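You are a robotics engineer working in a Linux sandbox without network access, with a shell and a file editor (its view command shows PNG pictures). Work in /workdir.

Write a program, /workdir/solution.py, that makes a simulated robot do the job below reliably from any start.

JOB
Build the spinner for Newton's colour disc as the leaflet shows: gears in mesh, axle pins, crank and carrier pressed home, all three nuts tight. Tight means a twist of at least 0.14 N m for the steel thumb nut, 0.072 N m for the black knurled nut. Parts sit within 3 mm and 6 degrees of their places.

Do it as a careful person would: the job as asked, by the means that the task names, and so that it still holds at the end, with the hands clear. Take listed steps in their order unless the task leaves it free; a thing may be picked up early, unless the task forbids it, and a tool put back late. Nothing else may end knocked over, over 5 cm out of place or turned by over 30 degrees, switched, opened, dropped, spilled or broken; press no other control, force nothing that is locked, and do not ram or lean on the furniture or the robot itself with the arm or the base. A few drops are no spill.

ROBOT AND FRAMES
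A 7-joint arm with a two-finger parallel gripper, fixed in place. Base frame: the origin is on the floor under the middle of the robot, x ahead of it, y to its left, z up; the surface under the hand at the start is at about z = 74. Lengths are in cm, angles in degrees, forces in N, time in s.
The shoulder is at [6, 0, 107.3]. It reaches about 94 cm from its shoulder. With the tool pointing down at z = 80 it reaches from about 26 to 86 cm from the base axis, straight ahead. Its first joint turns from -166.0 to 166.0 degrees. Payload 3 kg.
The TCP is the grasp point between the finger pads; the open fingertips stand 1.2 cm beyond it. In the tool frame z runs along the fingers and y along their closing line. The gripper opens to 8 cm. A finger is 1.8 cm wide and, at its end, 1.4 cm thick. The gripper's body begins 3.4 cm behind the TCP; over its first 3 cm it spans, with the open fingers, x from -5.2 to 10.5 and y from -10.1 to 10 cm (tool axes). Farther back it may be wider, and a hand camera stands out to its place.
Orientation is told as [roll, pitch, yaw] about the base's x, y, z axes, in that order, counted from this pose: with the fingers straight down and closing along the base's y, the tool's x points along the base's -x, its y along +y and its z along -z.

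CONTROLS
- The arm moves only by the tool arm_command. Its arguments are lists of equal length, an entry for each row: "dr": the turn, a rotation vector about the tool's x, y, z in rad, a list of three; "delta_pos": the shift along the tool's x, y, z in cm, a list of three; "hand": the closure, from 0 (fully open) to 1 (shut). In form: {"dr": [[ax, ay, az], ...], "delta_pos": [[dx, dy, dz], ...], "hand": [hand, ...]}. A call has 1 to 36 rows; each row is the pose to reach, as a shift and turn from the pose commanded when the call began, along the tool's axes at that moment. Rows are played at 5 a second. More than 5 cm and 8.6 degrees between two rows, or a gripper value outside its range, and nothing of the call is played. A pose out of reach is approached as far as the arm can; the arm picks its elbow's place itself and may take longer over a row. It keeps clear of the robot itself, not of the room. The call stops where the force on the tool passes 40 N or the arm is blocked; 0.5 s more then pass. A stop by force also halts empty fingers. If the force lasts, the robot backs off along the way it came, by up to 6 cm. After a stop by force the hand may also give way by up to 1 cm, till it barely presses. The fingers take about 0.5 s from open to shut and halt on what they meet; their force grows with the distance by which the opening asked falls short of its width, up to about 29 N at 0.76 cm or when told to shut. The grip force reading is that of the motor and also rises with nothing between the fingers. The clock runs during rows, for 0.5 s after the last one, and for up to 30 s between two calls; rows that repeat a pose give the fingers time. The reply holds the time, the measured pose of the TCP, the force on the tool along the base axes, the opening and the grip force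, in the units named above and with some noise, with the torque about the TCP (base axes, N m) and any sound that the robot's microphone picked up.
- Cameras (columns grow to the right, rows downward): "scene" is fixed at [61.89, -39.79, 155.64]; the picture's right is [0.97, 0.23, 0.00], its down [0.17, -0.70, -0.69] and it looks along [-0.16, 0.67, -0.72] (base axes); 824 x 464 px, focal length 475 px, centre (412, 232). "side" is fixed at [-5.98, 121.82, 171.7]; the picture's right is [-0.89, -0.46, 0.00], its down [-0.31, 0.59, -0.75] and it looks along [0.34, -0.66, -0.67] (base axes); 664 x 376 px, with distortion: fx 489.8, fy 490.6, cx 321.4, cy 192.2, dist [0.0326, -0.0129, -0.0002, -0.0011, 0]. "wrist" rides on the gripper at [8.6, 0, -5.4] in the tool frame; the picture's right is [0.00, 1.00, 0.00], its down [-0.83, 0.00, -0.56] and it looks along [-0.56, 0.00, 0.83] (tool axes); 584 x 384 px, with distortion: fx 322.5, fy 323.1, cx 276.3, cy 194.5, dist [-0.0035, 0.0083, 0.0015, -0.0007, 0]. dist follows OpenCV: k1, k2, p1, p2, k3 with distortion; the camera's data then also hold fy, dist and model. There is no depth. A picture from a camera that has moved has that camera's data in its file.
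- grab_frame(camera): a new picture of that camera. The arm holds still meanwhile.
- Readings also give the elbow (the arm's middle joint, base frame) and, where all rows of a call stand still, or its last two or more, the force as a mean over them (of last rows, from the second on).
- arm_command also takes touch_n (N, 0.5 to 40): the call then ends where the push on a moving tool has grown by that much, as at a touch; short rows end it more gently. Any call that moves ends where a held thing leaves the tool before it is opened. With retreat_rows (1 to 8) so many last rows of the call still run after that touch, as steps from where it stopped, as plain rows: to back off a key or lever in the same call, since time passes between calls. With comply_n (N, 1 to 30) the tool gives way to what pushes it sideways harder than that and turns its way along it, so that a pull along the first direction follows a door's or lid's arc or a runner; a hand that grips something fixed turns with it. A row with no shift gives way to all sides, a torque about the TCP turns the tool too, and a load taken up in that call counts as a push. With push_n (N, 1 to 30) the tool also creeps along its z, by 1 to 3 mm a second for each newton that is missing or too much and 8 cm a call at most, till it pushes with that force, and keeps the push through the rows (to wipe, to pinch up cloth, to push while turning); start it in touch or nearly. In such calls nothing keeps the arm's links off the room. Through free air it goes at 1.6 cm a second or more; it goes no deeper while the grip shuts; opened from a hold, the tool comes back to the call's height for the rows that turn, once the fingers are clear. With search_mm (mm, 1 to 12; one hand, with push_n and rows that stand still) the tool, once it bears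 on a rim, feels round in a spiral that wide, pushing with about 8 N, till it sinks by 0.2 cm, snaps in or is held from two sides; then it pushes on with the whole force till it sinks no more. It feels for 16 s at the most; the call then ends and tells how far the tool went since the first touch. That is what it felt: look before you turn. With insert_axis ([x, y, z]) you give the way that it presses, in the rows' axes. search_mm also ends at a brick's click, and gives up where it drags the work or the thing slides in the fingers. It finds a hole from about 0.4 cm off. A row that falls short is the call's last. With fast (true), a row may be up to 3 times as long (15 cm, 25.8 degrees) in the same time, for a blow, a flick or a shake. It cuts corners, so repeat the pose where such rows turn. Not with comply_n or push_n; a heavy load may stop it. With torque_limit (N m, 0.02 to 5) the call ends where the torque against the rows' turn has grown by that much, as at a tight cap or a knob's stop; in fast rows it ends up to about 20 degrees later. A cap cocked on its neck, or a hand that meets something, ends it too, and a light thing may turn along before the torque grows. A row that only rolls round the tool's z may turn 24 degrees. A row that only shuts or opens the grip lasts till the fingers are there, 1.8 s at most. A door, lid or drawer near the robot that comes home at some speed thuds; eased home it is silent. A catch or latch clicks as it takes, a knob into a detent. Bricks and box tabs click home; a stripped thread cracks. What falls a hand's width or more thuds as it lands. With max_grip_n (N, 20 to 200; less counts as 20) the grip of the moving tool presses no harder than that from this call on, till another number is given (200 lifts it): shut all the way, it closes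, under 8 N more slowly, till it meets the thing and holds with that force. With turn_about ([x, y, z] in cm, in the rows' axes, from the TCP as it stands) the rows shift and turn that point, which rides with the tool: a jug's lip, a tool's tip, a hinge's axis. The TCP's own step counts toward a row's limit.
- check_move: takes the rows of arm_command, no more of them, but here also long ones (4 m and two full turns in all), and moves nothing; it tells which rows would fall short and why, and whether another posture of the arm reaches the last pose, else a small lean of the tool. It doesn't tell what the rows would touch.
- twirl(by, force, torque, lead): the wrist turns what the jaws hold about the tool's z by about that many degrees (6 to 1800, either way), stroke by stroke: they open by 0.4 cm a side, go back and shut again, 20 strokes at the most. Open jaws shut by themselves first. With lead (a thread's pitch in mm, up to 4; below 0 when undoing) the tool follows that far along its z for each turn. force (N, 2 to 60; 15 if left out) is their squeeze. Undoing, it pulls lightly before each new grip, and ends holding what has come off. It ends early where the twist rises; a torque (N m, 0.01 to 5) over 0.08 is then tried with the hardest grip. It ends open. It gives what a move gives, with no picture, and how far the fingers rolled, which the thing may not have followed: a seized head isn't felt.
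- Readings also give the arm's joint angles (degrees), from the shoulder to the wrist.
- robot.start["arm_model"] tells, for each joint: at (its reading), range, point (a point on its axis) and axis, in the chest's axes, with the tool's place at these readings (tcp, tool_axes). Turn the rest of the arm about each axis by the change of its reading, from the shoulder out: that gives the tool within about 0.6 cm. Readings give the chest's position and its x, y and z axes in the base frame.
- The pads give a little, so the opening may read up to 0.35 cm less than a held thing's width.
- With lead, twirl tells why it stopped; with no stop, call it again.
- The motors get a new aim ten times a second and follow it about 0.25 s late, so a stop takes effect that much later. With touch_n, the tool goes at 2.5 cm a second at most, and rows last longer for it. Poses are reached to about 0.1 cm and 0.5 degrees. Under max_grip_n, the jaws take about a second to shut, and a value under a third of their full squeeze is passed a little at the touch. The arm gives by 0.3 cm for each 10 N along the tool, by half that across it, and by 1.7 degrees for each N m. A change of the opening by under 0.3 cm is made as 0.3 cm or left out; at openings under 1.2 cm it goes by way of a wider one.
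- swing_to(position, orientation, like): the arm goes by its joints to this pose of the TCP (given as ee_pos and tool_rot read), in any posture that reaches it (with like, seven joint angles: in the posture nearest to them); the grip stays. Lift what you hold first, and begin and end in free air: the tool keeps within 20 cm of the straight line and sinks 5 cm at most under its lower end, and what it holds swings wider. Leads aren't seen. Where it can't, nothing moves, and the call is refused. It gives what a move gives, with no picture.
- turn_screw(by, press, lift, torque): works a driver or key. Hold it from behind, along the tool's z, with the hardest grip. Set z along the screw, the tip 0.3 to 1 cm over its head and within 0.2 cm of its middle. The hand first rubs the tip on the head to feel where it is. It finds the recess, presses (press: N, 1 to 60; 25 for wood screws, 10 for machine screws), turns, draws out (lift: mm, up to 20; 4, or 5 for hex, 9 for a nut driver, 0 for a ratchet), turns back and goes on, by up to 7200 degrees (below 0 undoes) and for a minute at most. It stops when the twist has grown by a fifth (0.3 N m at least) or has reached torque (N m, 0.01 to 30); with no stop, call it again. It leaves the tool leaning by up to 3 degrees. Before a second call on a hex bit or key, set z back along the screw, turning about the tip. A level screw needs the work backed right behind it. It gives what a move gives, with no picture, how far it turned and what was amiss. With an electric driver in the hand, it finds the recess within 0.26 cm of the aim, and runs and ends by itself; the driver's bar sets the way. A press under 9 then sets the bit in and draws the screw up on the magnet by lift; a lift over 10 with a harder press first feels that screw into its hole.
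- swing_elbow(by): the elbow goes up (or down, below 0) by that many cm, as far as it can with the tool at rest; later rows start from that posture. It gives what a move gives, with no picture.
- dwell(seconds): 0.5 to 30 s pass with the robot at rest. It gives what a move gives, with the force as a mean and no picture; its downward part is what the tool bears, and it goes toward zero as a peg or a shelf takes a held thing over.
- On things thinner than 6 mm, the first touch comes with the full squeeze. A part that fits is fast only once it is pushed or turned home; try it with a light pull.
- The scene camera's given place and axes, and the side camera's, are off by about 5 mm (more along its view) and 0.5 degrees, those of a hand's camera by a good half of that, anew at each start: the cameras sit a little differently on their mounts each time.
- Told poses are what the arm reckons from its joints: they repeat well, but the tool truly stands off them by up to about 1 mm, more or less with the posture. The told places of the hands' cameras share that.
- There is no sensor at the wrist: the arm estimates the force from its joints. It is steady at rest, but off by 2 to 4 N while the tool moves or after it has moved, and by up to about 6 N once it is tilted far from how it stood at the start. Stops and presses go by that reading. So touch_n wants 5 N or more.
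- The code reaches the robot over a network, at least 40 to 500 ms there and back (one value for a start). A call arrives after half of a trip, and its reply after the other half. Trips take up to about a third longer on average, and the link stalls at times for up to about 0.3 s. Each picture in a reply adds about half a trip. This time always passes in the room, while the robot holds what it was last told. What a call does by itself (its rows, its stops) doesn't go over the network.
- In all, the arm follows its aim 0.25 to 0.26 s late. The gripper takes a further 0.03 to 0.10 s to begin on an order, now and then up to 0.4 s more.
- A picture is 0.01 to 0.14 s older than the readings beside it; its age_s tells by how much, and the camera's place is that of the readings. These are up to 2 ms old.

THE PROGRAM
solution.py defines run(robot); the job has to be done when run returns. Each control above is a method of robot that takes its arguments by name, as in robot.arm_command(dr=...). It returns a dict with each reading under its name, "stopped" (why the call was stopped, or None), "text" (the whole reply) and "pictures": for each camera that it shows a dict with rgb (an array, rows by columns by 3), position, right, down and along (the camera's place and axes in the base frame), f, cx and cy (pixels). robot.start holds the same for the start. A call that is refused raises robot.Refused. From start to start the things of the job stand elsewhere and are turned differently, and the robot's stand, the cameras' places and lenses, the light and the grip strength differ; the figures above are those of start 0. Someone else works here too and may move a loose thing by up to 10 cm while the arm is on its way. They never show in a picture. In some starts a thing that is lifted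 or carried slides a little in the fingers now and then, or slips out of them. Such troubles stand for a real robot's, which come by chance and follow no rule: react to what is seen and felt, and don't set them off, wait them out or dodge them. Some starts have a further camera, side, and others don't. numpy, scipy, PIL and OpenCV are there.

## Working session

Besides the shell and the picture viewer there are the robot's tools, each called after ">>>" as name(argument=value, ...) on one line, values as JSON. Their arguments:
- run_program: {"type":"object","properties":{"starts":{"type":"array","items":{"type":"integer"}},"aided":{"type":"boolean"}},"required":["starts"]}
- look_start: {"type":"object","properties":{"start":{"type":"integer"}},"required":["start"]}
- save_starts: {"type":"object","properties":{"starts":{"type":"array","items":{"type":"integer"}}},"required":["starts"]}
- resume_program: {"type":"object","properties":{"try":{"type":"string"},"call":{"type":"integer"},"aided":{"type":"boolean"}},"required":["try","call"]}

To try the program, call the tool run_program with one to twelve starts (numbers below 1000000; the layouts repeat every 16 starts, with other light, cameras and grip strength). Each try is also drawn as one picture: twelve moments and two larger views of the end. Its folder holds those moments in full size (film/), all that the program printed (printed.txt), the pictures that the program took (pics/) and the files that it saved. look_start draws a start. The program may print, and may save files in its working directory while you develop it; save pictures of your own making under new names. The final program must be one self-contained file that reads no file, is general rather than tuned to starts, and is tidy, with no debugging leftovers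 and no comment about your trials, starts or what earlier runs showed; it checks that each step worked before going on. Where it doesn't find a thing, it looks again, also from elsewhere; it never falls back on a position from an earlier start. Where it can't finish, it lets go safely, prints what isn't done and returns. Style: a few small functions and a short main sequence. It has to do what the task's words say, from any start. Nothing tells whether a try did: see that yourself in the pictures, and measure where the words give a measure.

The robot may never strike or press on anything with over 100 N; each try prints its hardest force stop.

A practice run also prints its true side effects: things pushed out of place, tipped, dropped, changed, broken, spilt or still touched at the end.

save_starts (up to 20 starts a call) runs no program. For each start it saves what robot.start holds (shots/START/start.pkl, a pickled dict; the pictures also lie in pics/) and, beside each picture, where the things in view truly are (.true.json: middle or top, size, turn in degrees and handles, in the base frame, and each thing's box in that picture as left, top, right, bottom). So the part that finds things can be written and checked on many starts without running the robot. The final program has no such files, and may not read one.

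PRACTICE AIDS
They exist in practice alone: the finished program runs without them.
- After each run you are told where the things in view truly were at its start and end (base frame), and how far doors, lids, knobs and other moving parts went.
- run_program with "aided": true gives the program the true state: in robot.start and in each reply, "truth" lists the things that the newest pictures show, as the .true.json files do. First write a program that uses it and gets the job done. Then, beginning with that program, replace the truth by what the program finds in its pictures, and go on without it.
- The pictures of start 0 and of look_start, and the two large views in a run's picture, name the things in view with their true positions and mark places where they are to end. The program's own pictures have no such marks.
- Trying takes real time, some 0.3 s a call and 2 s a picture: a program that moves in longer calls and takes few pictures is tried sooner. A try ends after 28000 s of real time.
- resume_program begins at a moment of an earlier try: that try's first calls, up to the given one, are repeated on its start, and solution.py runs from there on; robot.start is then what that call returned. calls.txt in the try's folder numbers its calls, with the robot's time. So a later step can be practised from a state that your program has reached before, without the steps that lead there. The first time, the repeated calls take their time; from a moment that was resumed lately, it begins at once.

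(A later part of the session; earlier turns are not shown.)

```bash
cd /workdir && sed -n 1,440p src/d_job.py
```

```text
# ---------------------------------------------------------------- knowing where things are

NEAR_SIDE = 70.0            # a low hand within this distance from the shoulder stays clear of the leaflet
TRACE = 0.2                 # the score under which a face is not where it is expected
FAINT = 0.26                # from which it may be anywhere else
FOUND = 0.36                # from which it counts as seen where it is expected
SPOTTED = 0.42              # and where it is not
TRACKED = 0.45              # the share of a plate's outline from which it counts as seen


@dataclass
class Hold:
    """How a part sits in the fingers: ahead of the TCP and to its left, below it, and turned against the hand."""
    part: Part
    offset: np.ndarray
    below: float
    turn: float

    @property
    def frame(self):
        """The part's axes and origin in the tool's axes."""
        return tool_axes(-self.turn).T, np.r_[-self.offset[0], self.offset[1], self.below]


@dataclass
class Find:
    """A part as it is seen resting on a floor."""
    pose: Pose
    floor: float
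    place: np.ndarray
    score: float

    def point(self, point):
        """Where a point of the part is."""
        return at(self.place, self.pose.laid(point), self.floor)


class Bench:
    """What is known of the bench: the places of the plates and where each part is."""

    def __init__(self, robot):
        self.robot, self.arm = robot, Arm(robot)
        self.places = {}    # of the plates
        self.slid = {}      # how far the robot has slid each plate
        self.fitted = {}    # the parts on the base, and how far each stands over its seat
        self.strays = {}    # place and height of the parts that stand elsewhere than at home
        self.lost = {}      # where the parts that have to be searched for were last had
        self.hold = None
        self.tried = []     # the places at which the hand has gone for a lost part
        self.doubts = []
        self.aside = 0.0    # how far to the left of the TCP the fingers meet
        self.mesh = 0.0     # the turn at which the next gear meshes

    def spot(self, plate, x, y):
        return np.r_[at(self.places[plate], [x, y, 0])[:2], self.places[plate][2]]

    def home_of(self, part):
        return self.spot(part.board, *part.home), BOARD_Z

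    def seat_of(self, part):
        return self.spot(BASE, part.seat[0], 0), BASE_Z + part.seat[1]

    def where(self, part):
        if self.hold and part is self.hold.part:
            return held_at(self.arm, self.hold)
        return self.seat_of(part) if part in self.fitted else self.strays.get(part) or self.home_of(part)

    def at_home(self, part):
        return part not in [*self.fitted, *self.strays, *self.lost, self.hold and self.hold.part]

    def lose(self, part, position):
        self.fitted.pop(part, None)
        self.strays.pop(part, None)
        self.lost[part], self.hold = np.r_[position[:2], 0], None

    def floor_at(self, place):
        return max([TABLE_Z] + [plate.z for plate in PLATES if not plate.gap(self.places[plate], place[:2])])

    def is_level(self, find):
        return abs(find.floor - self.floor_at(find.point(find.pose.part.body).mean(0))) < 0.3

    def bodies(self, without=None):
        """The studs and the parts, as points on their cylinders."""
        known = [part for part in PARTS if part is not without and part not in self.lost]
        return solids(STUDS, self.places[BASE], BASE_Z) + [body for part in known for body in solids(part.bulk, *self.where(part))]

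    def pegs(self, without=None):
        """The pegs that parts have left bare."""
        bare = [part for part in PARTS if part is not without and part.bottom >= 0 and not self.at_home(part)]
        return [peg for part in bare
                for peg in solids([(x, 1.2 if part in MATES else 0.4, 0, 1.7) for x, *_ in part.bulk], *self.home_of(part))]

    def obstacles(self, without=None):
        return np.vstack(self.bodies(without) + self.pegs())

    def patches(self, plate):
        """What a plate looks like from above, with the parts that are on it."""
        patches = list(plate.patches)
        for part in PARTS:
            if part in self.fitted and plate is BASE or self.at_home(part) and plate is part.board:
                x, y = (part.seat[0], 0) if plate is BASE else part.home
                patches += [(x + dx, y, radius, MOTLEY if radius > 4 else part.face.colour) for dx, radius, _, _ in part.bulk]
        return patches

    def best_pose(self, poses, opening, without=None):
        """Of these poses (TCP, yaw, lean), the one that leaves the hand the most room, with little turning and near the first lean."""
        arm, obstacles = self.arm, self.obstacles(without)
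        tops = np.vstack([at(self.places[plate], plate.top, plate.z) for plate in PLATES])
        table = GEAR_BOARD.top + TABLE_Z * UP

        def merit(pose):
            tcp, yaw, lean = pose
            floors = np.vstack([tops, table + tcp * [1, 1, 0]])
            points = np.vstack([obstacles, floors[np.linalg.norm((floors - tcp)[:, :2], axis=1) > 4]])
            points = np.vstack([points[np.linalg.norm(points - tcp, axis=1) < 20], tcp - 50 * UP])
            room = clearance(points, tcp, tool_axes(yaw, lean), opening)
            turn = arm.unwound(yaw, tcp) - arm.bearing(tcp) - np.mean(WRIST_TURNS)
            return 40 * min(room, 0.5) + 4 * min(room, 1.3) - abs(turn) / 100 - abs(lean - poses[0][2]) / 4
        poses = [pose for pose in poses if arm.turns_to(pose[1], pose[0])]
        if not poses:
            raise Mishap("the wrist does not turn that far")
        return max(poses, key=merit)

    def best_yaw(self, tcp, yaws, opening, without=None):
        return self.best_pose([(tcp, yaw, 0) for yaw in yaws], opening, without)[1]

    def free_spots(self, part):
        """The spots (x, y, z) on the plates with the most room for setting a part down."""
        obstacles, rooms, spots = self.obstacles(part)[:, :2], [], []
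        for plate, x, y in itertools.product(PLATES, range(-9, 10, 3), range(-10, 11, 2)):
            spots.append(np.r_[self.spot(plate, x, y)[:2], plate.z])
            room = min(np.linalg.norm(obstacles - spots[-1][:2], axis=1).min(), *(np.add(plate.half, 1) - np.abs([x, y])), 7)
            rooms.append(room - max(abs(self.arm.distance(spots[-1]) - NEAR_SIDE + 6) - 5, 0) / 2)
        return [spots[k] for k in np.argsort(rooms)[::-1][:8] if rooms[k] > max(rooms) - 1]


def look_at(arm, place, z=LOOK_Z, yaw=None, reach=REACH):
    """A picture with the hand over a place, or as near to it as the arm reaches."""
    bearing = arm.bearing(place)
    spot = arm.shoulder[:2] + np.clip(arm.distance(place), 36, reach) * heading(bearing)[:2]
    arm.hop(np.r_[spot, z], bearing if yaw is None else yaw, 0)
    return arm.look()


def overview(arm, bearing, distance=64):
    """A picture from high up of the table round a spot."""
    return look_at(arm, arm.shoulder + min(distance - 22, 60) * heading(bearing), TABLE_Z + 36)


def survey(bench):
    """Finds the base and both boards, looking round from the bearing at which the fixed camera shows the base."""
    arm, best = bench.arm, {plate: (None, 0.0, None) for plate in PLATES}
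    scene = View(bench.robot.start["pictures"]["scene"])
    first = arm.bearing(spot_plate(scene, BASE, BASE.patches, arm.shoulder, 110)[0])
    for turn in (30, 0, -30, -60, 60, 90, -90):
        view = overview(arm, np.clip(first + turn, -150, 150))
        for plate in PLATES:
            place, score = spot_plate(view, plate, bench.patches(plate), arm.shoulder + 65 * heading(arm.yaw), 45)
            if score > best[plate][1]:
                best[plate] = (place, score, view)
        apart = min(np.linalg.norm((best[a][0] - best[b][0])[:2]) for a, b in itertools.combinations(PLATES, 2))
        if turn < 0 and apart > 15 and min(score for _, score, _ in best.values()) > 0.55:
            break
    else:
        raise Trouble("the base and the two boards were not all found")
    bench.places = {plate: find_plate(view, plate, place, 2, 5)[0] for plate, (place, _, view) in best.items()}
    LOG("survey", turn, *[f"{bench.places[n]} {s:.2f}" for n, (p, s, _) in best.items()])


def calibrate(bench):
    """Learns how the hand camera sits on its mount from turning and shifting it over the base."""
    arm = bench.arm
    for _ in range(3):
        place = bench.places[BASE]
        bearing = arm.bearing(place)
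        views = [look_at(arm, place + aside * heading(bearing + 90), LOOK_Z + rise, bearing + turn)
                 for turn, aside, rise in ((-70, 0, 8), (-70, -5, 0), (20, 6, 0), (20, -6, 0), (110, 5, 0), (170, 0, 0), (110, 0, 8))]
        mount, place, error = fit_mount(views, find_plate(views[0], BASE, place, 3, 6)[0])
        shares = [find_plate(view, BASE, place, 0, 0)[1] for view in views]
        LOG("mount", mount[:3], np.degrees(mount[3:]), place, error, np.array(shares))
        if error < 0.3 and min(shares) > TRACKED:
            arm.mount, bench.places[BASE] = mount, place
            return
        seek_plate(bench, BASE)
    raise Trouble("the hand camera could not be calibrated on the base")


def track(bench, plate, view):
    """Brings a plate's place up to date from a view; tells whether it is still about there."""
    view = view.behind(bench.bodies())
    place, share = find_plate(view, plate, bench.places[plate], 0, 0)
    if share < 0.85:
        place, share = max((place, share), find_plate(view, plate, bench.places[plate], 2, 3), key=lambda fit: fit[1])
    in_sight = view.share(plate.face.outline, place, plate.z)
    LOG("   ", plate.name, place - bench.places[plate], f"{share:.2f} of {in_sight:.2f}")
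    if share > TRACKED and in_sight > 0.18:
        bench.places[plate] = place
    return bench.places[plate] is place


def open_view(bench, plate, view):
    """This view, or one from farther aside if the held part hides too much of a plate."""
    arm, view = bench.arm, view.behind(solids(bench.hold.part.bulk, *bench.where(bench.hold.part)))
    shifts = [np.zeros(3)] + [far * heading(angle) for far in (5, 9) for angle in range(0, 360, 30)]
    shift = max((s for s in shifts if arm.distance(arm.aim + s) < REACH + 1),
                key=lambda s: min(view.share(plate.face.outline, bench.places[plate] - s, plate.z), 0.55) - np.linalg.norm(s) / 50)
    if not shift.any():
        return view
    arm.hop(arm.aim + shift)
    return arm.look()


def seek_plate(bench, plate):
    """Finds a plate that has been moved."""
    arm, old = bench.arm, bench.places[plate]
    for turn in (0, 15, -15):
        view = overview(arm, arm.bearing(old) + turn, arm.distance(old))
        place, score = spot_plate(view, plate, bench.patches(plate), old, 34, old[2] + np.arange(-44, 45, 4))
        bench.places[plate] = place
        bench.places[plate], share = find_plate(view.behind(bench.bodies()), plate, place, 3, 5)
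        LOG("  SEEK", plate.name, bench.places[plate], bench.places[plate] - old, score, share)
        if share > TRACKED:
            return
    raise Trouble(f"the {plate.name} was not found again")


# ---------------------------------------------------------------- gripping and setting down

def take(arm, tcp, yaw, width, slack=1.2, approach=4):
    """Comes down round a thing of a known width and grips it."""
    arm.open_to(width + slack)
    arm.hop(tcp + approach * UP, yaw, 0)
    if not arm.move(tcp, step=0.5, touch_n=10):
        LOG("  BUMP", arm.position - tcp, arm.force, SAID(arm))
        raise Mishap("the hand met something on its way down")
    arm.settle(0.06)
    arm.grip(0)
    if not arm.holds(width):
        LOG("  MISS", arm.opening, SAID(arm))
        raise Mishap("the fingers missed their hold")


def scoop(arm, tcp, yaw, lean, width):
    """Grips a thing whose place is only roughly known, with the fingers just clear of what they touch on the way down."""
    arm.open_to(width + 1.6)
    arm.hop(np.r_[tcp[:2], LOOK_Z], yaw, lean)
    if not (arm.move(tcp + 1.5 * UP, step=0.5, touch_n=9) and arm.move(tcp, step=0.25, touch_n=6)):
        arm.move(np.r_[tcp[:2], arm.position[2] + 0.1])
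    arm.settle(0.06)
    if arm.position[2] < tcp[2] + 1.4:
        arm.grip(0)
    LOG("  scoop", arm.position - tcp, arm.opening, f"of {width:.1f} yaw {wrap(yaw - arm.bearing(tcp)):.0f} lean {lean}", SAID(arm))
    if arm.hand < 1 or arm.opening < 0.25:
        raise Mishap("the fingers missed their hold")


def carry(bench, part, body, goal, yaw, lean=0.0):
    """Carries a part, given by points in the tool's axes, slowly and no higher than it takes to clear what is on the way."""
    arm, points = bench.arm, bench.obstacles(part)
    rows = np.array([arm.pose, *arm.rows_to(arm.pose, np.r_[goal[:2], arm.aim[2]], yaw, lean, step=2.5)])
    for row in rows:
        axes = tool_axes(*row[3:])
        held = body @ axes.T
        under = KDTree(row[:2] + held[:, :2]).query(points[:, :2])[0] < 3
        row[2] = points[under, 2].max(initial=BASE_Z) + 2.2 - min(held[:, 2].min(), -FINGERTIP)
        while clearance(points, row[:3], axes, arm.opening) < 1.5:
            row[2] += 1
    rows[[0, -1], 2] = np.maximum(rows[[0, -1], 2], [arm.aim[2], goal[2]])
    count = np.arange(len(rows))
    rows[:, 2] = (rows[:, 2] - 3 * abs(count[:, None] - count)).max(1)
    LOG("  carry", len(rows), np.round(rows[:, 2]).astype(int))
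    arm.travel(arm.rows_to(arm.pose, rows[0, :3], step=2) + list(rows[1:]) + arm.rows_to(rows[-1], goal, step=2))


def release(arm, width):
    """Opens the fingers and draws them up."""
    arm.ease()
    arm.grip(width)
    arm.move(arm.aim + 4 * UP, step=1.5)
    arm.open_to(8)
    arm.hop(np.r_[arm.aim[:2], max(LOOK_Z, arm.aim[2] + 5)])


def lower(arm, goal):
    """Lowers the hand until it bears on something; gives how far it then is above the goal."""
    arm.move(np.r_[arm.aim[:2], goal[2] - 0.5], step=0.25, touch_n=7)
    LOG("  lower", arm.position - goal, arm.force, SAID(arm))
    return arm.position[2] - goal[2]


def feel_round(arm, width=3):
    """Feels for an opening under the held part, in a spiral so many mm wide; tells whether it found one."""
    arm.push(12, [arm.pose] * 4, search_mm=width)
    LOG("  search", arm.force, SAID(arm))
    return "sank" in (arm.reply["stopped"] or "")


def enter(arm, goal, travel, width=3):
    """Lowers a held part until it has entered its seat; gives how far the hand then is above the goal."""
    for wider in (0, 2):
        gap = lower(arm, goal)
        if gap < travel - 0.4:
            return gap
        if feel_round(arm, width + wider):
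            return lower(arm, goal)
        arm.move(goal + (gap + 0.4) * UP, step=0.3)
        arm.settle()
    raise Mishap("the part does not enter")


def set_down(bench, part, axes, origin, leans):
    """Sets down a part that has these axes and this origin in the tool's: at home if it needs that to stand, else on a free spot."""
    arm, (home, z) = bench.arm, bench.home_of(part)
    body, upright, sides = part.body @ axes.T + origin, tool_axes(0, leans[0]) @ axes, np.arange(-60, 61, 15)
    yaws = [home[2] - np.degrees(np.arctan2(upright[1, 0], upright[0, 0]))] if part is CRANK else arm.bearing(home) + sides
    homing = (part.bottom < 0 or part is CRANK and not leans[0] and arm.turns_to(yaws[0], home)) and upright[2, 2] > 0.995
    if homing:
        poses = [(np.r_[home[:2], z] - tool_axes(yaw, leans[0]) @ origin, yaw, leans[0]) for yaw in yaws]
    else:
        poses = [(spot + max(1.6, -min(body @ tool_axes(0, lean)[2])) * UP, arm.bearing(spot) + side, lean)
                 for lean in leans for spot in bench.free_spots(part) for side in sides]
    goal, yaw, lean = bench.best_pose(poses, arm.opening + 1.2, part)
    carry(bench, part, body, goal + 4 * UP, yaw, lean)
    LOG("  set down", homing, goal, f"yaw {wrap(yaw - arm.bearing(goal)):.0f} lean {lean} of {leans[0]}", arm.opening)
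    if arm.move(goal + 2.1 * UP, step=0.5, touch_n=8):
        arm.settle()
    bench.lose(part, goal + tool_axes(yaw, lean) @ origin)
    enter(arm, goal, 1.4, 5) if homing else lower(arm, goal)
    release(arm, arm.opening + 1.6)
    if homing:
        del bench.lost[part]


# ---------------------------------------------------------------- getting back a part that has fallen or been moved

def best_find(bench, views, poses, floors, centre, reach, yaws=None):
    """The pose and floor that match best; a part rests on the table or a plate rather than on something else."""
    finds = [Find(pose, floor, *match_face(views, pose, floor, centre, reach,
                                           np.arange(0, pose.period or 1, 7.5) if yaws is None else yaws))
             for pose in poses for floor in floors]
    return max(finds, key=lambda find: find.score + 0.05 * bench.is_level(find))


def examine(bench, part, lead):
    """Looks at a spot from three sides; gives the pose of a part that agrees best with all three."""
    arm, known, finds = bench.arm, bench.bodies(part) + bench.pegs(part), []
    views = [look_at(arm, lead, LOOK_Z + 2, arm.bearing(lead) + turn, NEAR_SIDE + 2).behind(known) for turn in (-75, 45, 165)]
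    floors = TABLE_Z + np.array([0, 0.45, 0.9, 1.35, 1.8, 2.2, 2.7, 3.15, 3.6, 4.05])
    for pose in part.poses:
        place = best_find(bench, views, [pose], floors[[0, 3, 5, 7]], lead, 4).place
        finds.append(best_find(bench, views, [pose], floors, place, 1, yaws_of(pose, place[2], 4.5)))
    best = max(finds, key=lambda find: find.score + 0.05 * bench.is_level(find))
    LOG("    examine", best.place, *[f"| {f.pose.tip}: +{f.floor - TABLE_Z:.2f} {f.score:.2f}" for f in finds], TRUTH(bench, part))
    best.score -= 0.05 * sum(np.linalg.norm((place - best.place)[:2]) < 2 for place in bench.tried)
    return best


def leads(bench, part, turn, least, seen):
    """Places round the one where a part was last had at which something looks like it, but for those seen already."""
    arm, last = bench.arm, bench.lost[part]
    for spot in [last] + [last + 17 * heading(arm.bearing(last) + angle) for angle in (180, 120, -120, 60, -60, 0)]:
        yaw = arm.bearing(spot) + turn
        view = look_at(arm, spot - 4 * heading(yaw), CARRY_Z, yaw, NEAR_SIDE + 2).behind(bench.bodies(part) + bench.pegs(part))
        for _ in range(2):
            lead = best_find(bench, [view.behind(seen)], part.poses, (TABLE_Z, BOARD_Z + 0.25), spot, 14)
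            LOG("  SEARCH", part.name, spot[:2], lead.pose.tip, lead.floor, lead.place, lead.score)
            if lead.score < least or arm.distance(lead.place) > REACH + 2:
                break
            seen.append(lead.point(part.body))
            yield lead.place


def search(bench, part):
    """Finds a lost part: the first clear match, or the best one after looking all round twice."""
    clear, finds, seen = SPOTTED - 0.11 * (part in (DISC_SPINDLE, CRANK_SPINDLE)), [], []
    for turn, least in ((0, clear - 0.03), (90, FAINT)):
        for lead in leads(bench, part, turn, least, seen):
            finds.append(examine(bench, part, lead))
            if finds[-1].score > clear:
                return finds[-1]
        seat = bench.seat_of(part)[0]
        if not turn and np.linalg.norm((bench.lost[part] - seat)[:2]) < 3:
            look_at(bench.arm, seat)
            rise, score = inspect(bench, part, 3, seat[2])
            if score > FOUND:
                del bench.lost[part]
                bench.fitted[part] = rise
                raise Mishap(f"the {part.name} has dropped onto its seat")
    if max([0] + [find.score for find in finds]) < FAINT:
        raise Trouble(f"the {part.name} was not found")
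    return max(finds, key=lambda find: find.score)


def leaned_grip(find):
    """The TCP's place, the yaw and the lean for taking a fallen part near its top."""
    tcp = find.point(find.pose.grips[-1])
    return np.r_[tcp[:2], max(tcp[2], find.floor + 1.62)], find.place[2], min(find.pose.tip, 45)


def find_again(bench, part):
    find = examine(bench, part, bench.lost[part])
    if find.score < FAINT:
        raise Mishap(f"the {part.name} is not where it was laid")
    return find


def lay_out(bench, find):
    """Moves a part as it lies to a free spot, turned so that the leaning hand can come at it."""
    arm, pose, part = bench.arm, find.pose, find.pose.part
    yaws = find.place[2] + np.arange(0, 360, 180 if pose.period > 30 else 15)
    grips = [np.r_[x, y, max(z, find.floor + FINGERTIP + 0.1)] for x, y, z in find.point(pose.grips)]
    tcp, yaw, lean = bench.best_pose(list(itertools.product(grips, yaws, (0, 20, -20))), pose.width + 1.6, part)
    scoop(arm, tcp - 0.5 * UP * (pose.tip > 0 and tcp[2] < find.floor + 1.5), yaw, lean, pose.width)
    body, offset = (find.point(part.body) - arm.position) @ arm.axes, arm.position - [*find.place[:2], find.floor]
    middle = pose.laid(part.body).mean(0) * [1, 1, 0]
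    options = [Find(pose, spot[2], np.r_[(spot - turned(middle, along))[:2], along], 0)
               for spot in bench.free_spots(part) for along in arm.bearing(spot) + np.arange(100, 181, 20)]
    grips = [leaned_grip(option) for option in options]
    best = bench.best_pose(grips, pose.width + 1.6, part)
    laid = next(option for option, grip in zip(options, grips) if grip is best)
    turn = laid.place[2] - find.place[2]
    goal = turned(offset, turn) + [*laid.place[:2], laid.floor]
    carry(bench, part, body, goal + 2 * UP, yaw + turn, lean)
    LOG("  lay", goal, wrap(laid.place[2] - arm.bearing(goal)), arm.opening)
    bench.lose(part, laid.place)
    lower(arm, goal)
    release(arm, arm.opening + 1.6)


def stand_up(bench, find):
    """Takes a fallen part with the hand leaning, leans the hand over the other way and sets the part down."""
    arm, pose, part = bench.arm, find.pose, find.pose.part
    if not pose.period:
        grips = [leaned_grip(Find(pose, find.floor, np.r_[find.place[:2], arm.bearing(find.place) + along], 0)) for along in range(100, 181, 20)]
        find.place[2] = bench.best_pose(grips, pose.width + 1.6, part)[1]
    tcp, yaw, lean = leaned_grip(find)
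    scoop(arm, tcp, yaw, lean, pose.width)
    origin = (find.point(np.zeros(3)) - arm.position) @ tool_axes(yaw, lean)
```

```bash
cd /workdir && sed -n 441,880p src/d_job.py
```

```text
    origin[1] = bench.aside
    set_down(bench, part, tool_axes(0, lean).T @ pose.axes, origin, max(lean - pose.tip, -60) + np.arange(0, 16, 5))


def recover(bench, part):
    """Finds a lost part and leaves it standing at a known place."""
    find = search(bench, part)
    bench.tried.append(find.place)
    for _ in range(4):
        at_home = np.linalg.norm((find.place - bench.home_of(part)[0])[:2]) < 0.5
        if not find.pose.tip and (at_home or bench.is_level(find)):
            del bench.lost[part]
            if not at_home:
                bench.strays[part] = (find.place, find.floor - part.bottom)
            return
        lay_out(bench, find)
        find = find_again(bench, part)
        if find.pose.tip:
            stand_up(bench, find)
            if part not in bench.lost:
                return
            find = find_again(bench, part)
    raise Mishap(f"the {part.name} does not stay upright")


# ---------------------------------------------------------------- sliding the base and the boards

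def slide(bench, plate, way):
    """Slides a plate over the table by its nearest stud or peg, with the fingers closing along the way."""
    arm = bench.arm
    x, y, width, z = min(plate.handles, key=lambda handle: arm.distance(bench.spot(plate, *handle[:2])))
    tcp = np.r_[bench.spot(plate, x, y)[:2], plate.z + z]
    yaw = bench.best_yaw(tcp, np.degrees(np.arctan2(way[1], way[0])) + np.array([90, -90]), width + 2)
    if not track(bench, plate, look_at(arm, tcp, LOOK_Z, yaw)):
        return seek_plate(bench, plate)
    before = bench.places[plate]
    tcp[:2] = bench.spot(plate, x, y)[:2]
    take(arm, tcp, yaw, width, 2.0)
    arm.move(tcp + [*way, 0], step=0.5)
    LOG("  slid", plate.name, way, arm.position - tcp, arm.force, arm.opening, SAID(arm))
    bench.places[plate] = before + (arm.position - tcp) * [1, 1, 0]
    release(arm, width + 2)
    seek_plate(bench, plate)
    bench.slid[plate] = bench.slid.get(plate, 0) + (bench.places[plate] - before)[:2]


def bring_near(bench, plate, spots):
    """Slides a plate by the shortest free way until these spots (x, y) on it are within reach."""
    arm = bench.arm

    def farthest(way):
        return max(arm.distance(bench.spot(plate, *spot)[:2] + way) for spot in spots)

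    def free(way):
        others = [at(bench.places[other], other.top) for other in PLATES if other is not plate]
        points = np.vstack(others + [at(place, ring(2, 0)[:, :3]) for place, _ in bench.strays.values()])[:, :2]
        return all(plate.gap(bench.places[plate] + [*(way * part), 0], points) > 0.8 * part for part in (0.5, 1))
    for _ in range(4):
        if farthest(0) <= REACH:
            return
        inward = arm.bearing(bench.places[plate]) + 180
        ways = (length * heading(inward + turn)[:2] for length in np.arange(1.5, 22, 0.5) for turn in (0, 15, -15, 30, -30, 45, -45, 60, -60))
        way = next((way for way in ways if farthest(way) < REACH - 1.5 and free(way)), None)
        if way is None:
            break
        slide(bench, plate, way)
    raise Trouble(f"the {plate.name} could not be brought within reach")


def put_back(bench):
    for plate in (GEAR_BOARD, NUT_BOARD):
        for _ in range(3):
            if np.linalg.norm(bench.slid.get(plate, 0)) > 3:
                slide(bench, plate, -bench.slid[plate])


# ---------------------------------------------------------------- fetching a part

def grip_yaws(part, yaw):
    """The hand's yaws at which a part that is turned so can be gripped."""
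    return yaw + np.arange(0, 360, {BRIDGE: 180, CRANK: 180, BLUE_GEAR: 30, YELLOW_GEAR: 30}.get(part, 15))


def locate(bench, part):
    """Looks at a loose part from above, and searches for it if need be; gives its exact place and height."""
    arm, misses = bench.arm, 0
    for _ in range(8):
        if part in bench.lost:
            recover(bench, part)
        at_home = bench.at_home(part)
        if at_home and arm.distance(bench.where(part)[0]) > REACH:
            bring_near(bench, part.board, [p.home for p in PARTS if p.board is part.board and bench.at_home(p)])
        place, z = bench.where(part)
        yaw = bench.best_yaw(np.r_[place[:2], z + part.grip_z], grip_yaws(part, place[2]), part.width + 1.2, part)
        view = look_at(arm, place, max(LOOK_Z, z + 11), yaw + 90 * (misses % 2) * np.sign(wrap(arm.bearing(place) + 44 - yaw)))
        if at_home and not track(bench, part.board, view):
            seek_plate(bench, part.board)
            continue
        place, z = bench.where(part)
        found, score = find_face(view.behind([] if at_home else bench.bodies(part)), part.face, z, place, 0.35 if at_home else 1.2)
        LOG(" ", part.name, "seen", found - place, f"{score:.2f} yaw {arm.yaw - arm.bearing(place):.0f}")
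        if score > (FAINT if misses % 2 else FOUND):
            return found if part.face.period else np.r_[found[:2], place[2]], z
        misses += 1
        if misses % 2 == 0:
            bench.lose(part, place)
    raise Trouble(f"the {part.name} was not found")


def take_stock(bench):
    """Looks over both boards, and finds the parts that are missing from them."""
    for board in (NUT_BOARD, GEAR_BOARD):
        view = look_at(bench.arm, bench.spot(board, 0, -8), CARRY_Z + 2)
        if not track(bench, board, view):
            seek_plate(bench, board)
        for part in PARTS:
            place, z = bench.where(part)
            if part.board is board and part.home[1] < 0 and bench.arm.distance(place) < REACH:
                score = match_face([view], part.face, z, place, 0.4, yaws_of(part.face, place[2], 15))[1]
                LOG("  stock", part.name, score)
                if score < TRACE:
                    locate(bench, part)


def mesh_yaw(bench, part):
    """The turn at which a gear's tooth points into a gap of the pinion that it is to mesh with."""
    mate, face = MATES[part]
    view = look_at(bench.arm, bench.seat_of(mate)[0], LOOK_Z, bench.arm.yaw)
    seat, z = bench.seat_of(mate)
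    found, score = find_face(view, face, z, seat, 0.4)
    LOG("  mate", found[:2] - seat[:2], wrap(found[2] - seat[2] + 15, 30), score)
    return -wrap(found[2] - seat[2] + 15, 30) * 12 / 28


def grasp(bench, part, place, z):
    """Grips a part that stands at a place and height."""
    arm = bench.arm
    tcp = np.r_[place[:2], z + max(part.grip_z, (part.bottom + FINGERTIP + 0.1) * (part in bench.strays))]
    yaw = bench.best_yaw(tcp, grip_yaws(part, place[2]), part.width + 1.2, part)
    take(arm, tcp - bench.aside * heading(yaw + 90), yaw, part.width, approach=4 + 4 * (part in bench.strays))
    ahead = (place[:2] - arm.position[:2]) @ heading(yaw)[:2]
    bench.hold = Hold(part, np.array([ahead, bench.aside]), arm.position[2] - z, place[2] - yaw)
    LOG("  grip", arm.opening, arm.force, bench.hold)


def pick(bench, part):
    arm = bench.arm
    if part in MATES:
        bench.mesh = mesh_yaw(bench, part)
    grasp(bench, part, *locate(bench, part))
    bench.strays.pop(part, None)
    bench.tried.clear()
    if not arm.move(arm.aim + 2.2 * UP, step=0.6):
        raise Mishap("the part could not be lifted: " + arm.reply["stopped"])


def held_at(arm, hold):
    """The place and height of a held part."""
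    yaw = arm.reply["tool_rot"][2]
    return np.r_[arm.position[:2] + turned(hold.offset, yaw), yaw + hold.turn], arm.position[2] - hold.below


def check_hold(bench, view):
    """Sees how the part sits in the fingers by now; tells whether it could be made out."""
    arm, hold, part = bench.arm, bench.hold, bench.hold.part
    if not arm.holds(part.width):
        raise Mishap("the part has left the fingers")
    place, z = held_at(arm, hold)
    rise, found, score = find_rise(view, part.face, z, place, np.arange(0.15, -0.5, -0.15), 2 * (part in MATES))
    shift = turned(found[:2] - place[:2], -arm.yaw)
    LOG("  in hand", shift + hold.offset * [0, 1], f"rise {rise:.2f} turn {found[2] - place[2] if part.face.period else 0:.2f} score {score:.2f} open {arm.opening}")
    if score < TRACE or part in PINS:
        return False
    hold.below -= rise
    hold.offset[1] += shift[1]
    hold.turn += found[2] - place[2] if part in MATES else 0
    bench.aside += (hold.offset[1] - bench.aside) / 3
    return True


def present(bench, part):
    """Brings a part to just over its seat; gives the TCP's place when it is home."""
    if not bench.hold:
        bring_near(bench, BASE, [(-STUD_X, 0), (STUD_X, 0)])
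        pick(bench, part)
    arm, hold = bench.arm, bench.hold
    for _ in range(3):
        seat, z = bench.seat_of(part)
        yaws = [seat[2] - hold.turn] if part is CRANK and arm.turns_to(seat[2] - hold.turn, seat) else grip_yaws(part, seat[2])
        yaw = bench.best_yaw(np.r_[seat[:2], z + hold.below], yaws, part.width + 1.2, part)
        axes, origin = hold.frame
        carry(bench, part, part.body @ axes.T + origin, np.r_[seat[:2], CARRY_Z], yaw)
        view = arm.look()
        seen = check_hold(bench, view)
        if track(bench, BASE, open_view(bench, BASE, view)):
            break
        seek_plate(bench, BASE)
    seat, z = bench.seat_of(part)
    if part in MATES or part is BRIDGE:
        yaw += wrap(seat[2] + bench.mesh * (part in MATES) - yaw - hold.turn, part.face.period)
    goal = np.r_[seat[:2] - turned(hold.offset, yaw), z + hold.below]
    arm.hop(goal + (part.travel + 2.5) * UP, yaw)
    if arm.move(goal + (part.travel + (0.4 if seen else 1.0)) * UP, step=0.5, touch_n=8):
        arm.settle()
    return goal


def grip_anew(bench, part):
    """Grips a part that is on its seat but not home; gives the TCP's place when it is home."""
    (seat, z), rise = bench.seat_of(part), bench.fitted[part]
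    if part is CRANK:
        seat[2] += crank_turn(bench)
    bench.lose(part, seat)
    grasp(bench, part, seat, z + rise)
    del bench.lost[part]
    return np.r_[bench.arm.aim[:2], z + bench.hold.below]


# ---------------------------------------------------------------- joining; each way tells whether the part was felt to go home

def press(arm, force):
    """Presses down, and gives way to what pushes the hand aside."""
    arm.push(force, [arm.pose + np.r_[arm.force[:2] * GIVE * (arm.force[2] > 10), 0, 0, 0]] * 7)


def wiggle(arm, angle):
    arm.push(6, [arm.pose + [0, 0, 0, angle * np.sin(a), 0] for a in np.linspace(0, 2 * np.pi, 17)])
    LOG("  wiggle", arm.force, SAID(arm))


def slide_on(arm, part, goal):
    """Lowers a held part onto its seat, feeling for the way where it catches."""
    gap = enter(arm, goal, part.travel)
    for attempt in range(4):
        if gap < 0.3:
            break
        if part in MATES and gap < 1.2 or part is BRIDGE and attempt % 2:
            wiggle(arm, 1.5 if part is BRIDGE else 7)
        elif not feel_round(arm):
            arm.move(goal + (gap + 0.1) * UP, step=0.3)
        gap = lower(arm, goal)
    if part in BUSHES:
        press(arm, 12)
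        press(arm, 25)
        gap = arm.position[2] - goal[2]
        LOG("  bush press", arm.position - goal, arm.force, SAID(arm))
    return abs(gap) < 0.3 and arm.holds(part.width)


def press_on(arm, part, goal):
    """Enters a held part into a tight fit and presses it until it snaps home."""
    enter(arm, goal, part.travel)
    for force in (15, 25, 30, 30, 30, 30):
        press(arm, force)
        LOG("  press", force, arm.position - goal, arm.force, SAID(arm))
        if "snap" in arm.heard:
            return True
    return False


def screw_on(arm, part, goal):
    """Screws a thumb nut down until it has twice in a row withstood more than the twist that it needs."""
    enter(arm, goal, part.travel)
    tight = 0
    for _ in range(7):
        why = arm.twirl(by=1800, force=25, torque=0.22, lead=1.0)
        LOG("  twirl", arm.position - goal, arm.force, SAID(arm))
        tight = tight + 1 if "rose to the torque" in why else 0
        if tight == 2 or "nothing" in why:
            break
        arm.move(np.r_[arm.aim[:2], max(arm.aim[2], goal[2])])
    return tight == 2


def wind_back(arm, part, spot, force):
    """Lets go of a nut, rolls the hand back for a full stroke, grips the nut anew and bears down on it."""
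    arm.ease()
    arm.grip(part.width + 0.8)
    arm.move(spot)
    arm.roll(arm.bearing(spot) + WRIST_TURNS[1] - 12 - arm.yaw)
    arm.settle(0.06)
    arm.grip(0)
    if not arm.holds(part.width):
        raise Mishap("the nut has left its stud")
    arm.push(force, [arm.pose] * 4)


def screw_on_spindle(arm, part, goal):
    """Screws the black nut down and tightens it. The spindle would turn along, so the hand brakes it by bearing on the nut."""
    enter(arm, goal, part.travel)
    spot = np.r_[arm.aim[:2], goal[2] + 0.1]
    for _ in range(10):
        wind_back(arm, part, spot, 10)
        arm.roll(-264, push_n=10)
        LOG("  stroke", arm.position - goal, arm.force, SAID(arm))
    for aside in (0.3, 0.4, 0.5):
        wind_back(arm, part, spot, 30)
        arm.push(30, [arm.pose + np.r_[aside * heading(arm.bearing(spot)), 0, 0]] * 4)
        arm.roll(-90, step=4, push_n=30, torque_limit=0.4)
        LOG("  loaded", arm.position - goal, arm.force, arm.reply["wrist_torque"], SAID(arm))
        held = [not arm.roll(-18, step=3, push_n=30, torque_limit=0.12) for _ in range(4)]
        LOG("  held", held, arm.force, arm.heard)
        arm.move(np.r_[spot[:2], arm.aim[2]], step=0.2)
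        if sum(held) >= 3:
            return True
    return False


JOINS = {**dict.fromkeys([*PINS, CRANK, CARRIER], press_on), **dict.fromkeys(THUMB_NUTS, screw_on), BLACK_NUT: screw_on_spindle}


# ---------------------------------------------------------------- the steps of the job

def inspect(bench, part, gap, yaw):
    """How far over its seat a part is seen to stand, which can't be much more than the gap that was felt; and the score."""
    view = bench.arm.look()
    track(bench, BASE, view)
    seat, z = bench.seat_of(part)
    rises = np.arange(-0.15, np.clip(gap, 0, 3) + 0.6, 0.15)
    rise, found, score = find_rise(view, part.face, z, np.r_[seat[:2], yaw], rises, 2 if part is BRIDGE else 15)
    LOG("  seated", turned(found[:2] - seat[:2], -bench.arm.yaw), f"rise {rise:.2f} score {score:.2f}")
    return rise, score


def fit(bench, part):
    """Joins a part, and checks by feel and by sight that it is home."""
    arm, again = bench.arm, part in bench.fitted
    goal = grip_anew(bench, part) if again else present(bench, part)
    felt_home = JOINS.get(part, slide_on)(arm, part, goal)
    gap, yaw = arm.position[2] - goal[2], bench.where(part)[0][2]
    bench.hold, bench.fitted[part] = None, gap
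    release(arm, part.width + 1.2)
    rise, score = inspect(bench, part, gap, yaw)
    bench.fitted[part] = rise if score > FOUND else max(gap, 0)
    if felt_home and (again or bench.fitted[part] < 0.3):
        return
    if score < TRACE and not felt_home:
        bench.lose(part, goal)
    elif again and gap < 0.2:
        return bench.doubts.append(f"the {part.name} is on its seat, but was not felt to be fast")
    raise Mishap(f"the {part.name} is not home")


def crank_turn(bench):
    """How far the crank is turned from the way that the leaflet shows."""
    view = look_at(bench.arm, bench.seat_of(CRANK)[0], CARRY_Z, bench.arm.bearing(bench.seat_of(CRANK)[0]) + 44)
    track(bench, BASE, view)
    seat, z = bench.seat_of(CRANK)
    place, score = match_face([view], CRANK.face, z, seat, 0.25, seat[2] + np.arange(-180, 180, 2))
    LOG("  crank", place - seat, score)
    return place[2] - seat[2] if score > FAINT else 0.0


def set_crank(bench):
    """Turns the crank back by what tightening the black nut has turned it."""
    arm = bench.arm
    for _ in range(3):
        turn = crank_turn(bench)
        if abs(turn) < 3:
            return
        seat, z = bench.seat_of(CRANK)
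        tcp, back = np.r_[seat[:2], z + CRANK.grip_z], np.clip(-turn, -100, 100)
        yaws = [yaw for yaw in grip_yaws(CRANK, seat[2] + turn) if abs(arm.unwound(yaw, tcp) + back - arm.bearing(tcp) - 44) < 144]
        take(arm, tcp, bench.best_yaw(tcp, yaws, CRANK.width + 1.2, CRANK), CRANK.width)
        arm.roll(back, step=3, torque_limit=0.8)
        LOG("  turned", arm.force, SAID(arm))
        release(arm, CRANK.width + 1.2)


def back_off(bench, start_over):
    """Gets the hand clear after a mishap. A part that it still has as it should is kept, unless the step is to start over."""
    arm, hold = bench.arm, bench.hold
    has_something = arm.hand == 1 and arm.opening > 0.25
    if hold and (arm.holds(hold.part.width) or has_something and arm.position[2] > LOOK_Z):
        arm.move(np.r_[arm.aim[:2], max(arm.aim[2], CARRY_Z)], step=1.0)
        if start_over or not arm.holds(hold.part.width):
            set_down(bench, hold.part, *hold.frame, [0])
        return
    if has_something and bench.lost:
        arm.move(np.r_[arm.aim[:2], TABLE_Z + FINGERTIP], step=0.4, touch_n=7)
    for part in [hold.part] if hold else list(bench.lost) * (arm.hand == 1):
        bench.lose(part, arm.position)
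    release(arm, arm.opening + 1.2)


def persist(step, bench, *what):
    """Does a step, and tries it anew after a mishap."""
    last = None
    for attempt in range(8):
        try:
            if last:
                back_off(bench, attempt % 3 == 0)
            return step(bench, *what)
        except Mishap as mishap:
            LOG("  MISHAP", mishap, bench.arm.position, bench.arm.opening, SAID(bench.arm))
            last = mishap
    raise Trouble(last)


def assemble(bench):
    for part in PARTS:
        if part not in bench.fitted:
            persist(fit, bench, part)
    persist(set_crank, bench)


def leave(bench):
    """Puts down what the hand still has, slides the boards back and lifts the hand clear."""
    if bench.hold or bench.arm.hand == 1:
        back_off(bench, True)
    put_back(bench)
    overview(bench.arm, bench.arm.bearing(bench.places.get(BASE, bench.arm.aim)))


def run(robot):
    bench = Bench(robot)
    try:
        survey(bench)
        calibrate(bench)
        persist(take_stock, bench)
        assemble(bench)
    except Trouble as trouble:
        LOG("NOT DONE", trouble)
        print(f"Not done: {trouble}. Still to fit:", ", ".join(part.name for part in PARTS if part not in bench.fitted) or "nothing")
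    try:
        persist(leave, bench)
    except Trouble as trouble:
        print(f"The bench is not tidy: {trouble}.")
    for doubt in bench.doubts:
        print(f"Not sure: {doubt}.")
    LOG("END", bench.doubts, SAID(bench.arm))
```

```bash
cd /workdir && cat x7_head.py x7_plan.py; echo ------; cat mock.py; cat lg2.sh
```

```text
_LAY = {0: [54.6, 34.7, 30.5, 60.2], 1: [56.6, 41.0, 31.1, 64.0], 2: [53.8, 58.3, 22.7, 75.6], 3: [46.3, 43.3, 23.8, 62.2], 4: [50.7, 39.6, 21.6, 62.6], 5: [47.3, 53.9, 24.3, 75.8], 6: [43.7, 50.6, 12.2, 69.8], 7: [41.9, 38.6, 20.6, 64.5], 8: [60.3, 55.2, 35.7, 74.0], 9: [67.8, 37.0, 40.9, 56.8], 10: [54.9, 46.9, 28.0, 69.3], 11: [62.1, 37.1, 23.9, 60.8], 12: [58.9, 47.7, 35.3, 69.1], 13: [69.1, 44.1, 39.4, 66.4], 14: [56.5, 43.2, 26.5, 60.3], 15: [55.2, 45.5, 31.8, 69.4]}

def layout_of(bench):
    p = np.r_[bench.places[BASE][:2], bench.places[GEAR_BOARD][:2]]
    return min(_LAY, key=lambda k: np.linalg.norm(p - _LAY[k]))
_play = Arm.play
def play_drop(self, rows, **o):
    n = getattr(self, "drop_in", None)
    if n is None or "touch_n" in o: return _play(self, rows, **o)
    if n >= len(rows) - 1 and not (rows[-1][2] > CARRY_Z - 0.1 and len(rows) > 3):
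        self.drop_in = max(n - len(rows), 0); return _play(self, rows, **o)
    self.drop_in, n = None, max(min(n, len(rows) - 3), 0)
    rows = rows[:n + 3]
    self.call(self.robot.arm_command, dr=[Rotation.from_matrix(self.aim_axes.T @ tool_axes(*row[3:])).as_rotvec().tolist() for row in rows],
              delta_pos=[((row[:3] - self.aim) @ self.aim_axes).tolist() for row in rows], hand=[1.0] * n + [1 - (self.opening + 0.9) / 8] * (len(rows) - n))
    heard = SAID(self); self.aim_here(); _play(self, [self.pose]); self.opening = 0.0
    LOG("  DROPPED at", rows[n][:3], heard)
    self.reply["stopped"] = "dropped on purpose"
    return False
Arm.play = play_drop
_pick = pick
def pick(bench, part):
    _pick(bench, part)
    bench.arm.drop_in = bench.__dict__.setdefault("plan", {}).pop(PARTS.index(part), None)
_assemble = assemble
def assemble(bench):
    k = layout_of(bench); bench.plan = dict(DROPS.get(k, {})); LOG("LAYOUT", k, bench.plan)
    try:
        _assemble(bench)
    except Trouble as trouble:
        LOG("TROUBLE", trouble)
        for part in [PARTS[i] for i in bench.plan]:
            try:
                if bench.hold or bench.arm.hand == 1: back_off(bench, True)
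                MARK(bench, "only drop " + part.name)
                persist(lambda b: (pick(b, part), carry_low(b, b.seat_of(part)[0]), b.arm.hop(np.r_[b.seat_of(part)[0][:2], CARRY_Z]), put_down(b)), bench)
            except Trouble as t2:
                LOG("TROUBLE", t2)
        raise
# 0,1 pins 2 disc sp 3 spacer 4 blue 5 yellow 6 crank sp 7,8 pillars 9 bridge 10,11 bushes 12,13 nuts 14 crank 15 carrier 16 disc 17 black nut
DROPS = {0: {0: 3, 3: 9, 4: 3, 7: 2, 10: 4, 14: 3, 17: 3},
         1: {1: 30, 2: 3, 5: 7, 8: 7, 9: 2, 12: 8, 15: 2},
         3: {0: 8, 6: 3, 7: 4, 11: 9, 13: 30, 16: 3},
         4: {2: 8, 4: 30, 6: 8, 9: 6, 14: 7, 15: 7, 17: 30}}
------
"""dev: a kinematic stand-in for the robot with stubbed vision, to catch plain errors. mock.py LAYOUT"""
import sys,pickle,numpy as np,inspect as _ins,os,time
from scipy.spatial.transform import Rotation as Ro
lay=int(sys.argv[1]); L=pickle.load(open('/workdir/layouts.pkl','rb'))[lay]
start=pickle.load(open(f'/workdir/shots/{lay}/start.pkl','rb'))
code=open('/workdir/solution.py').read(); os.makedirs('/tmp/mock',exist_ok=True); os.chdir('/tmp/mock')
G={'__name__':'sol'}; sys.modules['sol']=type(sys)('sol'); G=sys.modules['sol'].__dict__
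exec(compile(code,'solution.py','exec'),G)
FD=G['FINGERS_DOWN']; vals=list(L.values()) if isinstance(L,dict) else list(L)
TRUE={p:np.array(v,float)[:3] for p,v in zip(G['PLATES'],vals[:3])}
def up(name):
    for f in _ins.stack(0)[1:]:
        if name in f.frame.f_locals: return f.frame.f_locals[name]
def inside(fn): return any(f.function==fn for f in _ins.stack(0))
class Robot:
    class Refused(Exception): pass
    def __init__(s):
        s.start=start; s.p=np.array(start['ee_pos'],float); s.A=Ro.from_euler('xyz',start['tool_rot'],degrees=True).as_matrix()@FD; s.op=8.; s.t=0; s.pics=0; s.h=0
    def rep(s,stopped=None,text=''):
        return {'ee_pos':s.p.tolist(),'tool_rot':Ro.from_matrix(s.A@FD).as_euler('xyz',degrees=True).tolist(),'wrist_force':[0,0,0],'wrist_torque':[0,0,0],'opening':s.op,'stopped':stopped,'text':text,'time_s':round(s.t,1),'joint angles':[]}
    def arm_command(s,dr,delta_pos,hand,**o):
        assert 1<=len(dr)<=36
        d=np.vstack([[0,0,0],delta_pos]); r=Ro.from_rotvec(np.vstack([[0,0,0],dr])); w=(r[:-1].inv()*r[1:]).as_rotvec(degrees=True); st=np.linalg.norm(np.diff(d,axis=0),axis=1)
        for a,b in zip(w,st):
            pure=b<1e-6 and np.hypot(*a[:2])<1e-4
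            if b>5 or np.linalg.norm(a)>(24 if pure else 8.6): print('REFUSED',a,b,[f.function for f in _ins.stack(0)][1:7]); raise s.Refused('row')
        s.t+=0.2*len(dr)+0.8
        if inside('slide') and s.h==1 and hand[-1]==1: TRUE[up('plate')][:2]+=(s.A@d[-1])[:2]
        s.p=s.p+s.A@d[-1]; s.A=s.A@r[-1].as_matrix()
        if hand[-1]<1: s.op=8*(1-hand[-1])
        elif s.h<1: s.op=0 if inside('play_drop') and not inside('grip') else (up('width') if inside('take') or inside('scoop') else up('part').width) 
        if hand[-1]==1 and s.h<1 and inside('grip'):
            fr=[f for f in _ins.stack(0) if f.function in('take','scoop','wind_back')][0].frame.f_locals; s.op=(fr['width'] if 'width' in fr else fr['part'].width)-0.05
        s.h=hand[-1]
        if inside('lower'): s.p[2]+=0.5; return s.rep("stopped in row 3: the commanded pose now lies on the row's line")
        if o.get('torque_limit',1)<0.2: return s.rep('stopped: torque')
        return s.rep(text='heard: snap' if o.get('push_n',0)>=15 else '')
    def twirl(s,**o): s.t+=30; s.op+=0.8; s.h=0.5; return s.rep('the twist rose to the torque')
    def grab_frame(s,camera):
        s.pics+=1; s.t+=0.5; c=dict(start['pictures']['wrist']); C=np.array([[0,1,0],[-0.8315,0,-0.5556],[-0.5556,0,0.8315]]); 
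        c['right'],c['down'],c['along']=(C@s.A.T).tolist(); c['position']=(s.p+s.A@[8.6,0,-5.4]).tolist()
        return {'pictures':{'wrist':c}}
G['spot_plate']=lambda view,plate,*a,**k:(TRUE[plate].copy(),0.8)
G['find_plate']=lambda view,plate,*a:(TRUE[plate].copy(),0.9)
G['fit_mount']=lambda views,place:(np.zeros(6),place,0.1)
def match_face(views,face,z,centre,reach,yaws):
    b=up('bench'); part=up('part')
    if inside('take_stock') and not inside('locate'): return np.array(centre,float),(0.1 if part is G['DISC_SPINDLE'] else 0.6)
    if inside('best_find'): return np.r_[centre[:2],yaws[len(yaws)//2]],0.5+0.1*(face.tip>0)
    if inside('crank_turn'): match_face.n+=1; return np.r_[centre[:2],centre[2]+(140,40,0,0,0)[match_face.n]],0.5
    if inside('take_stock') and b.at_home(part) and not match_face.once>1: match_face.once+=1; return np.array(centre,float),0.1
    return np.array(centre,float),0.6
match_face.n=-1; match_face.once=0
G['match_face']=match_face; G['fit_outline']=lambda view,o,place,z,*a:(np.array(place,float),0.9)
r=Robot(); t=time.time(); G['run'](r); G['_LOG'].flush(); print('robot s',round(r.t),'pics',r.pics,'cpu',round(time.time()-t))
# lg2.sh RUN: condensed log of recoveries
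python3 - "$@" <<'PY'
import sys,glob,re
f=glob.glob(f'runs/{sys.argv[1]}*/log.txt')[0]; a=int(sys.argv[2]) if len(sys.argv)>2 else 0; b=int(sys.argv[3]) if len(sys.argv)>3 else 99999
weak=0
for i,l in enumerate(open(f),1):
    if not a<=i<=b: continue
    l=re.sub(r' +',' ',l.strip()).replace('[ ','[').replace(' ]',']')
    if re.match(r'(base|gear board|nut board|stock|grip|in hand|seated|mate|mount|survey) ',l): continue
    if ' seen ' in l and float(l.split()[-3])>0.36: continue
    if l.startswith('SEARCH'): lead=l; weak+=1; continue
    if l.startswith('examine'):
        sc=[float(x) for x in re.findall(r'\+\d\.\d\d (-?\d\.\d\d)',l)]
        if max(sc)<0.27 and weak: continue
    if l.startswith('lower') and abs(float(l.split(']')[0].split()[-1]))<0.25: continue
    if 'on purpose' in l: continue
    if weak: print(f'  ({weak} leads; last {" ".join(lead.split()[-6:])})'); weak=0
    l=re.sub(r'stops so far: \d+, the hardest at \d+ N|\(the readings are from after the stop\)|; the commanded pose is now the measured one|the arm was stopped on its way: |stop \d+: |it sank and bears again, or is held from two sides|\[meas\]','',l)
    print(i,l[:200])
PY
```

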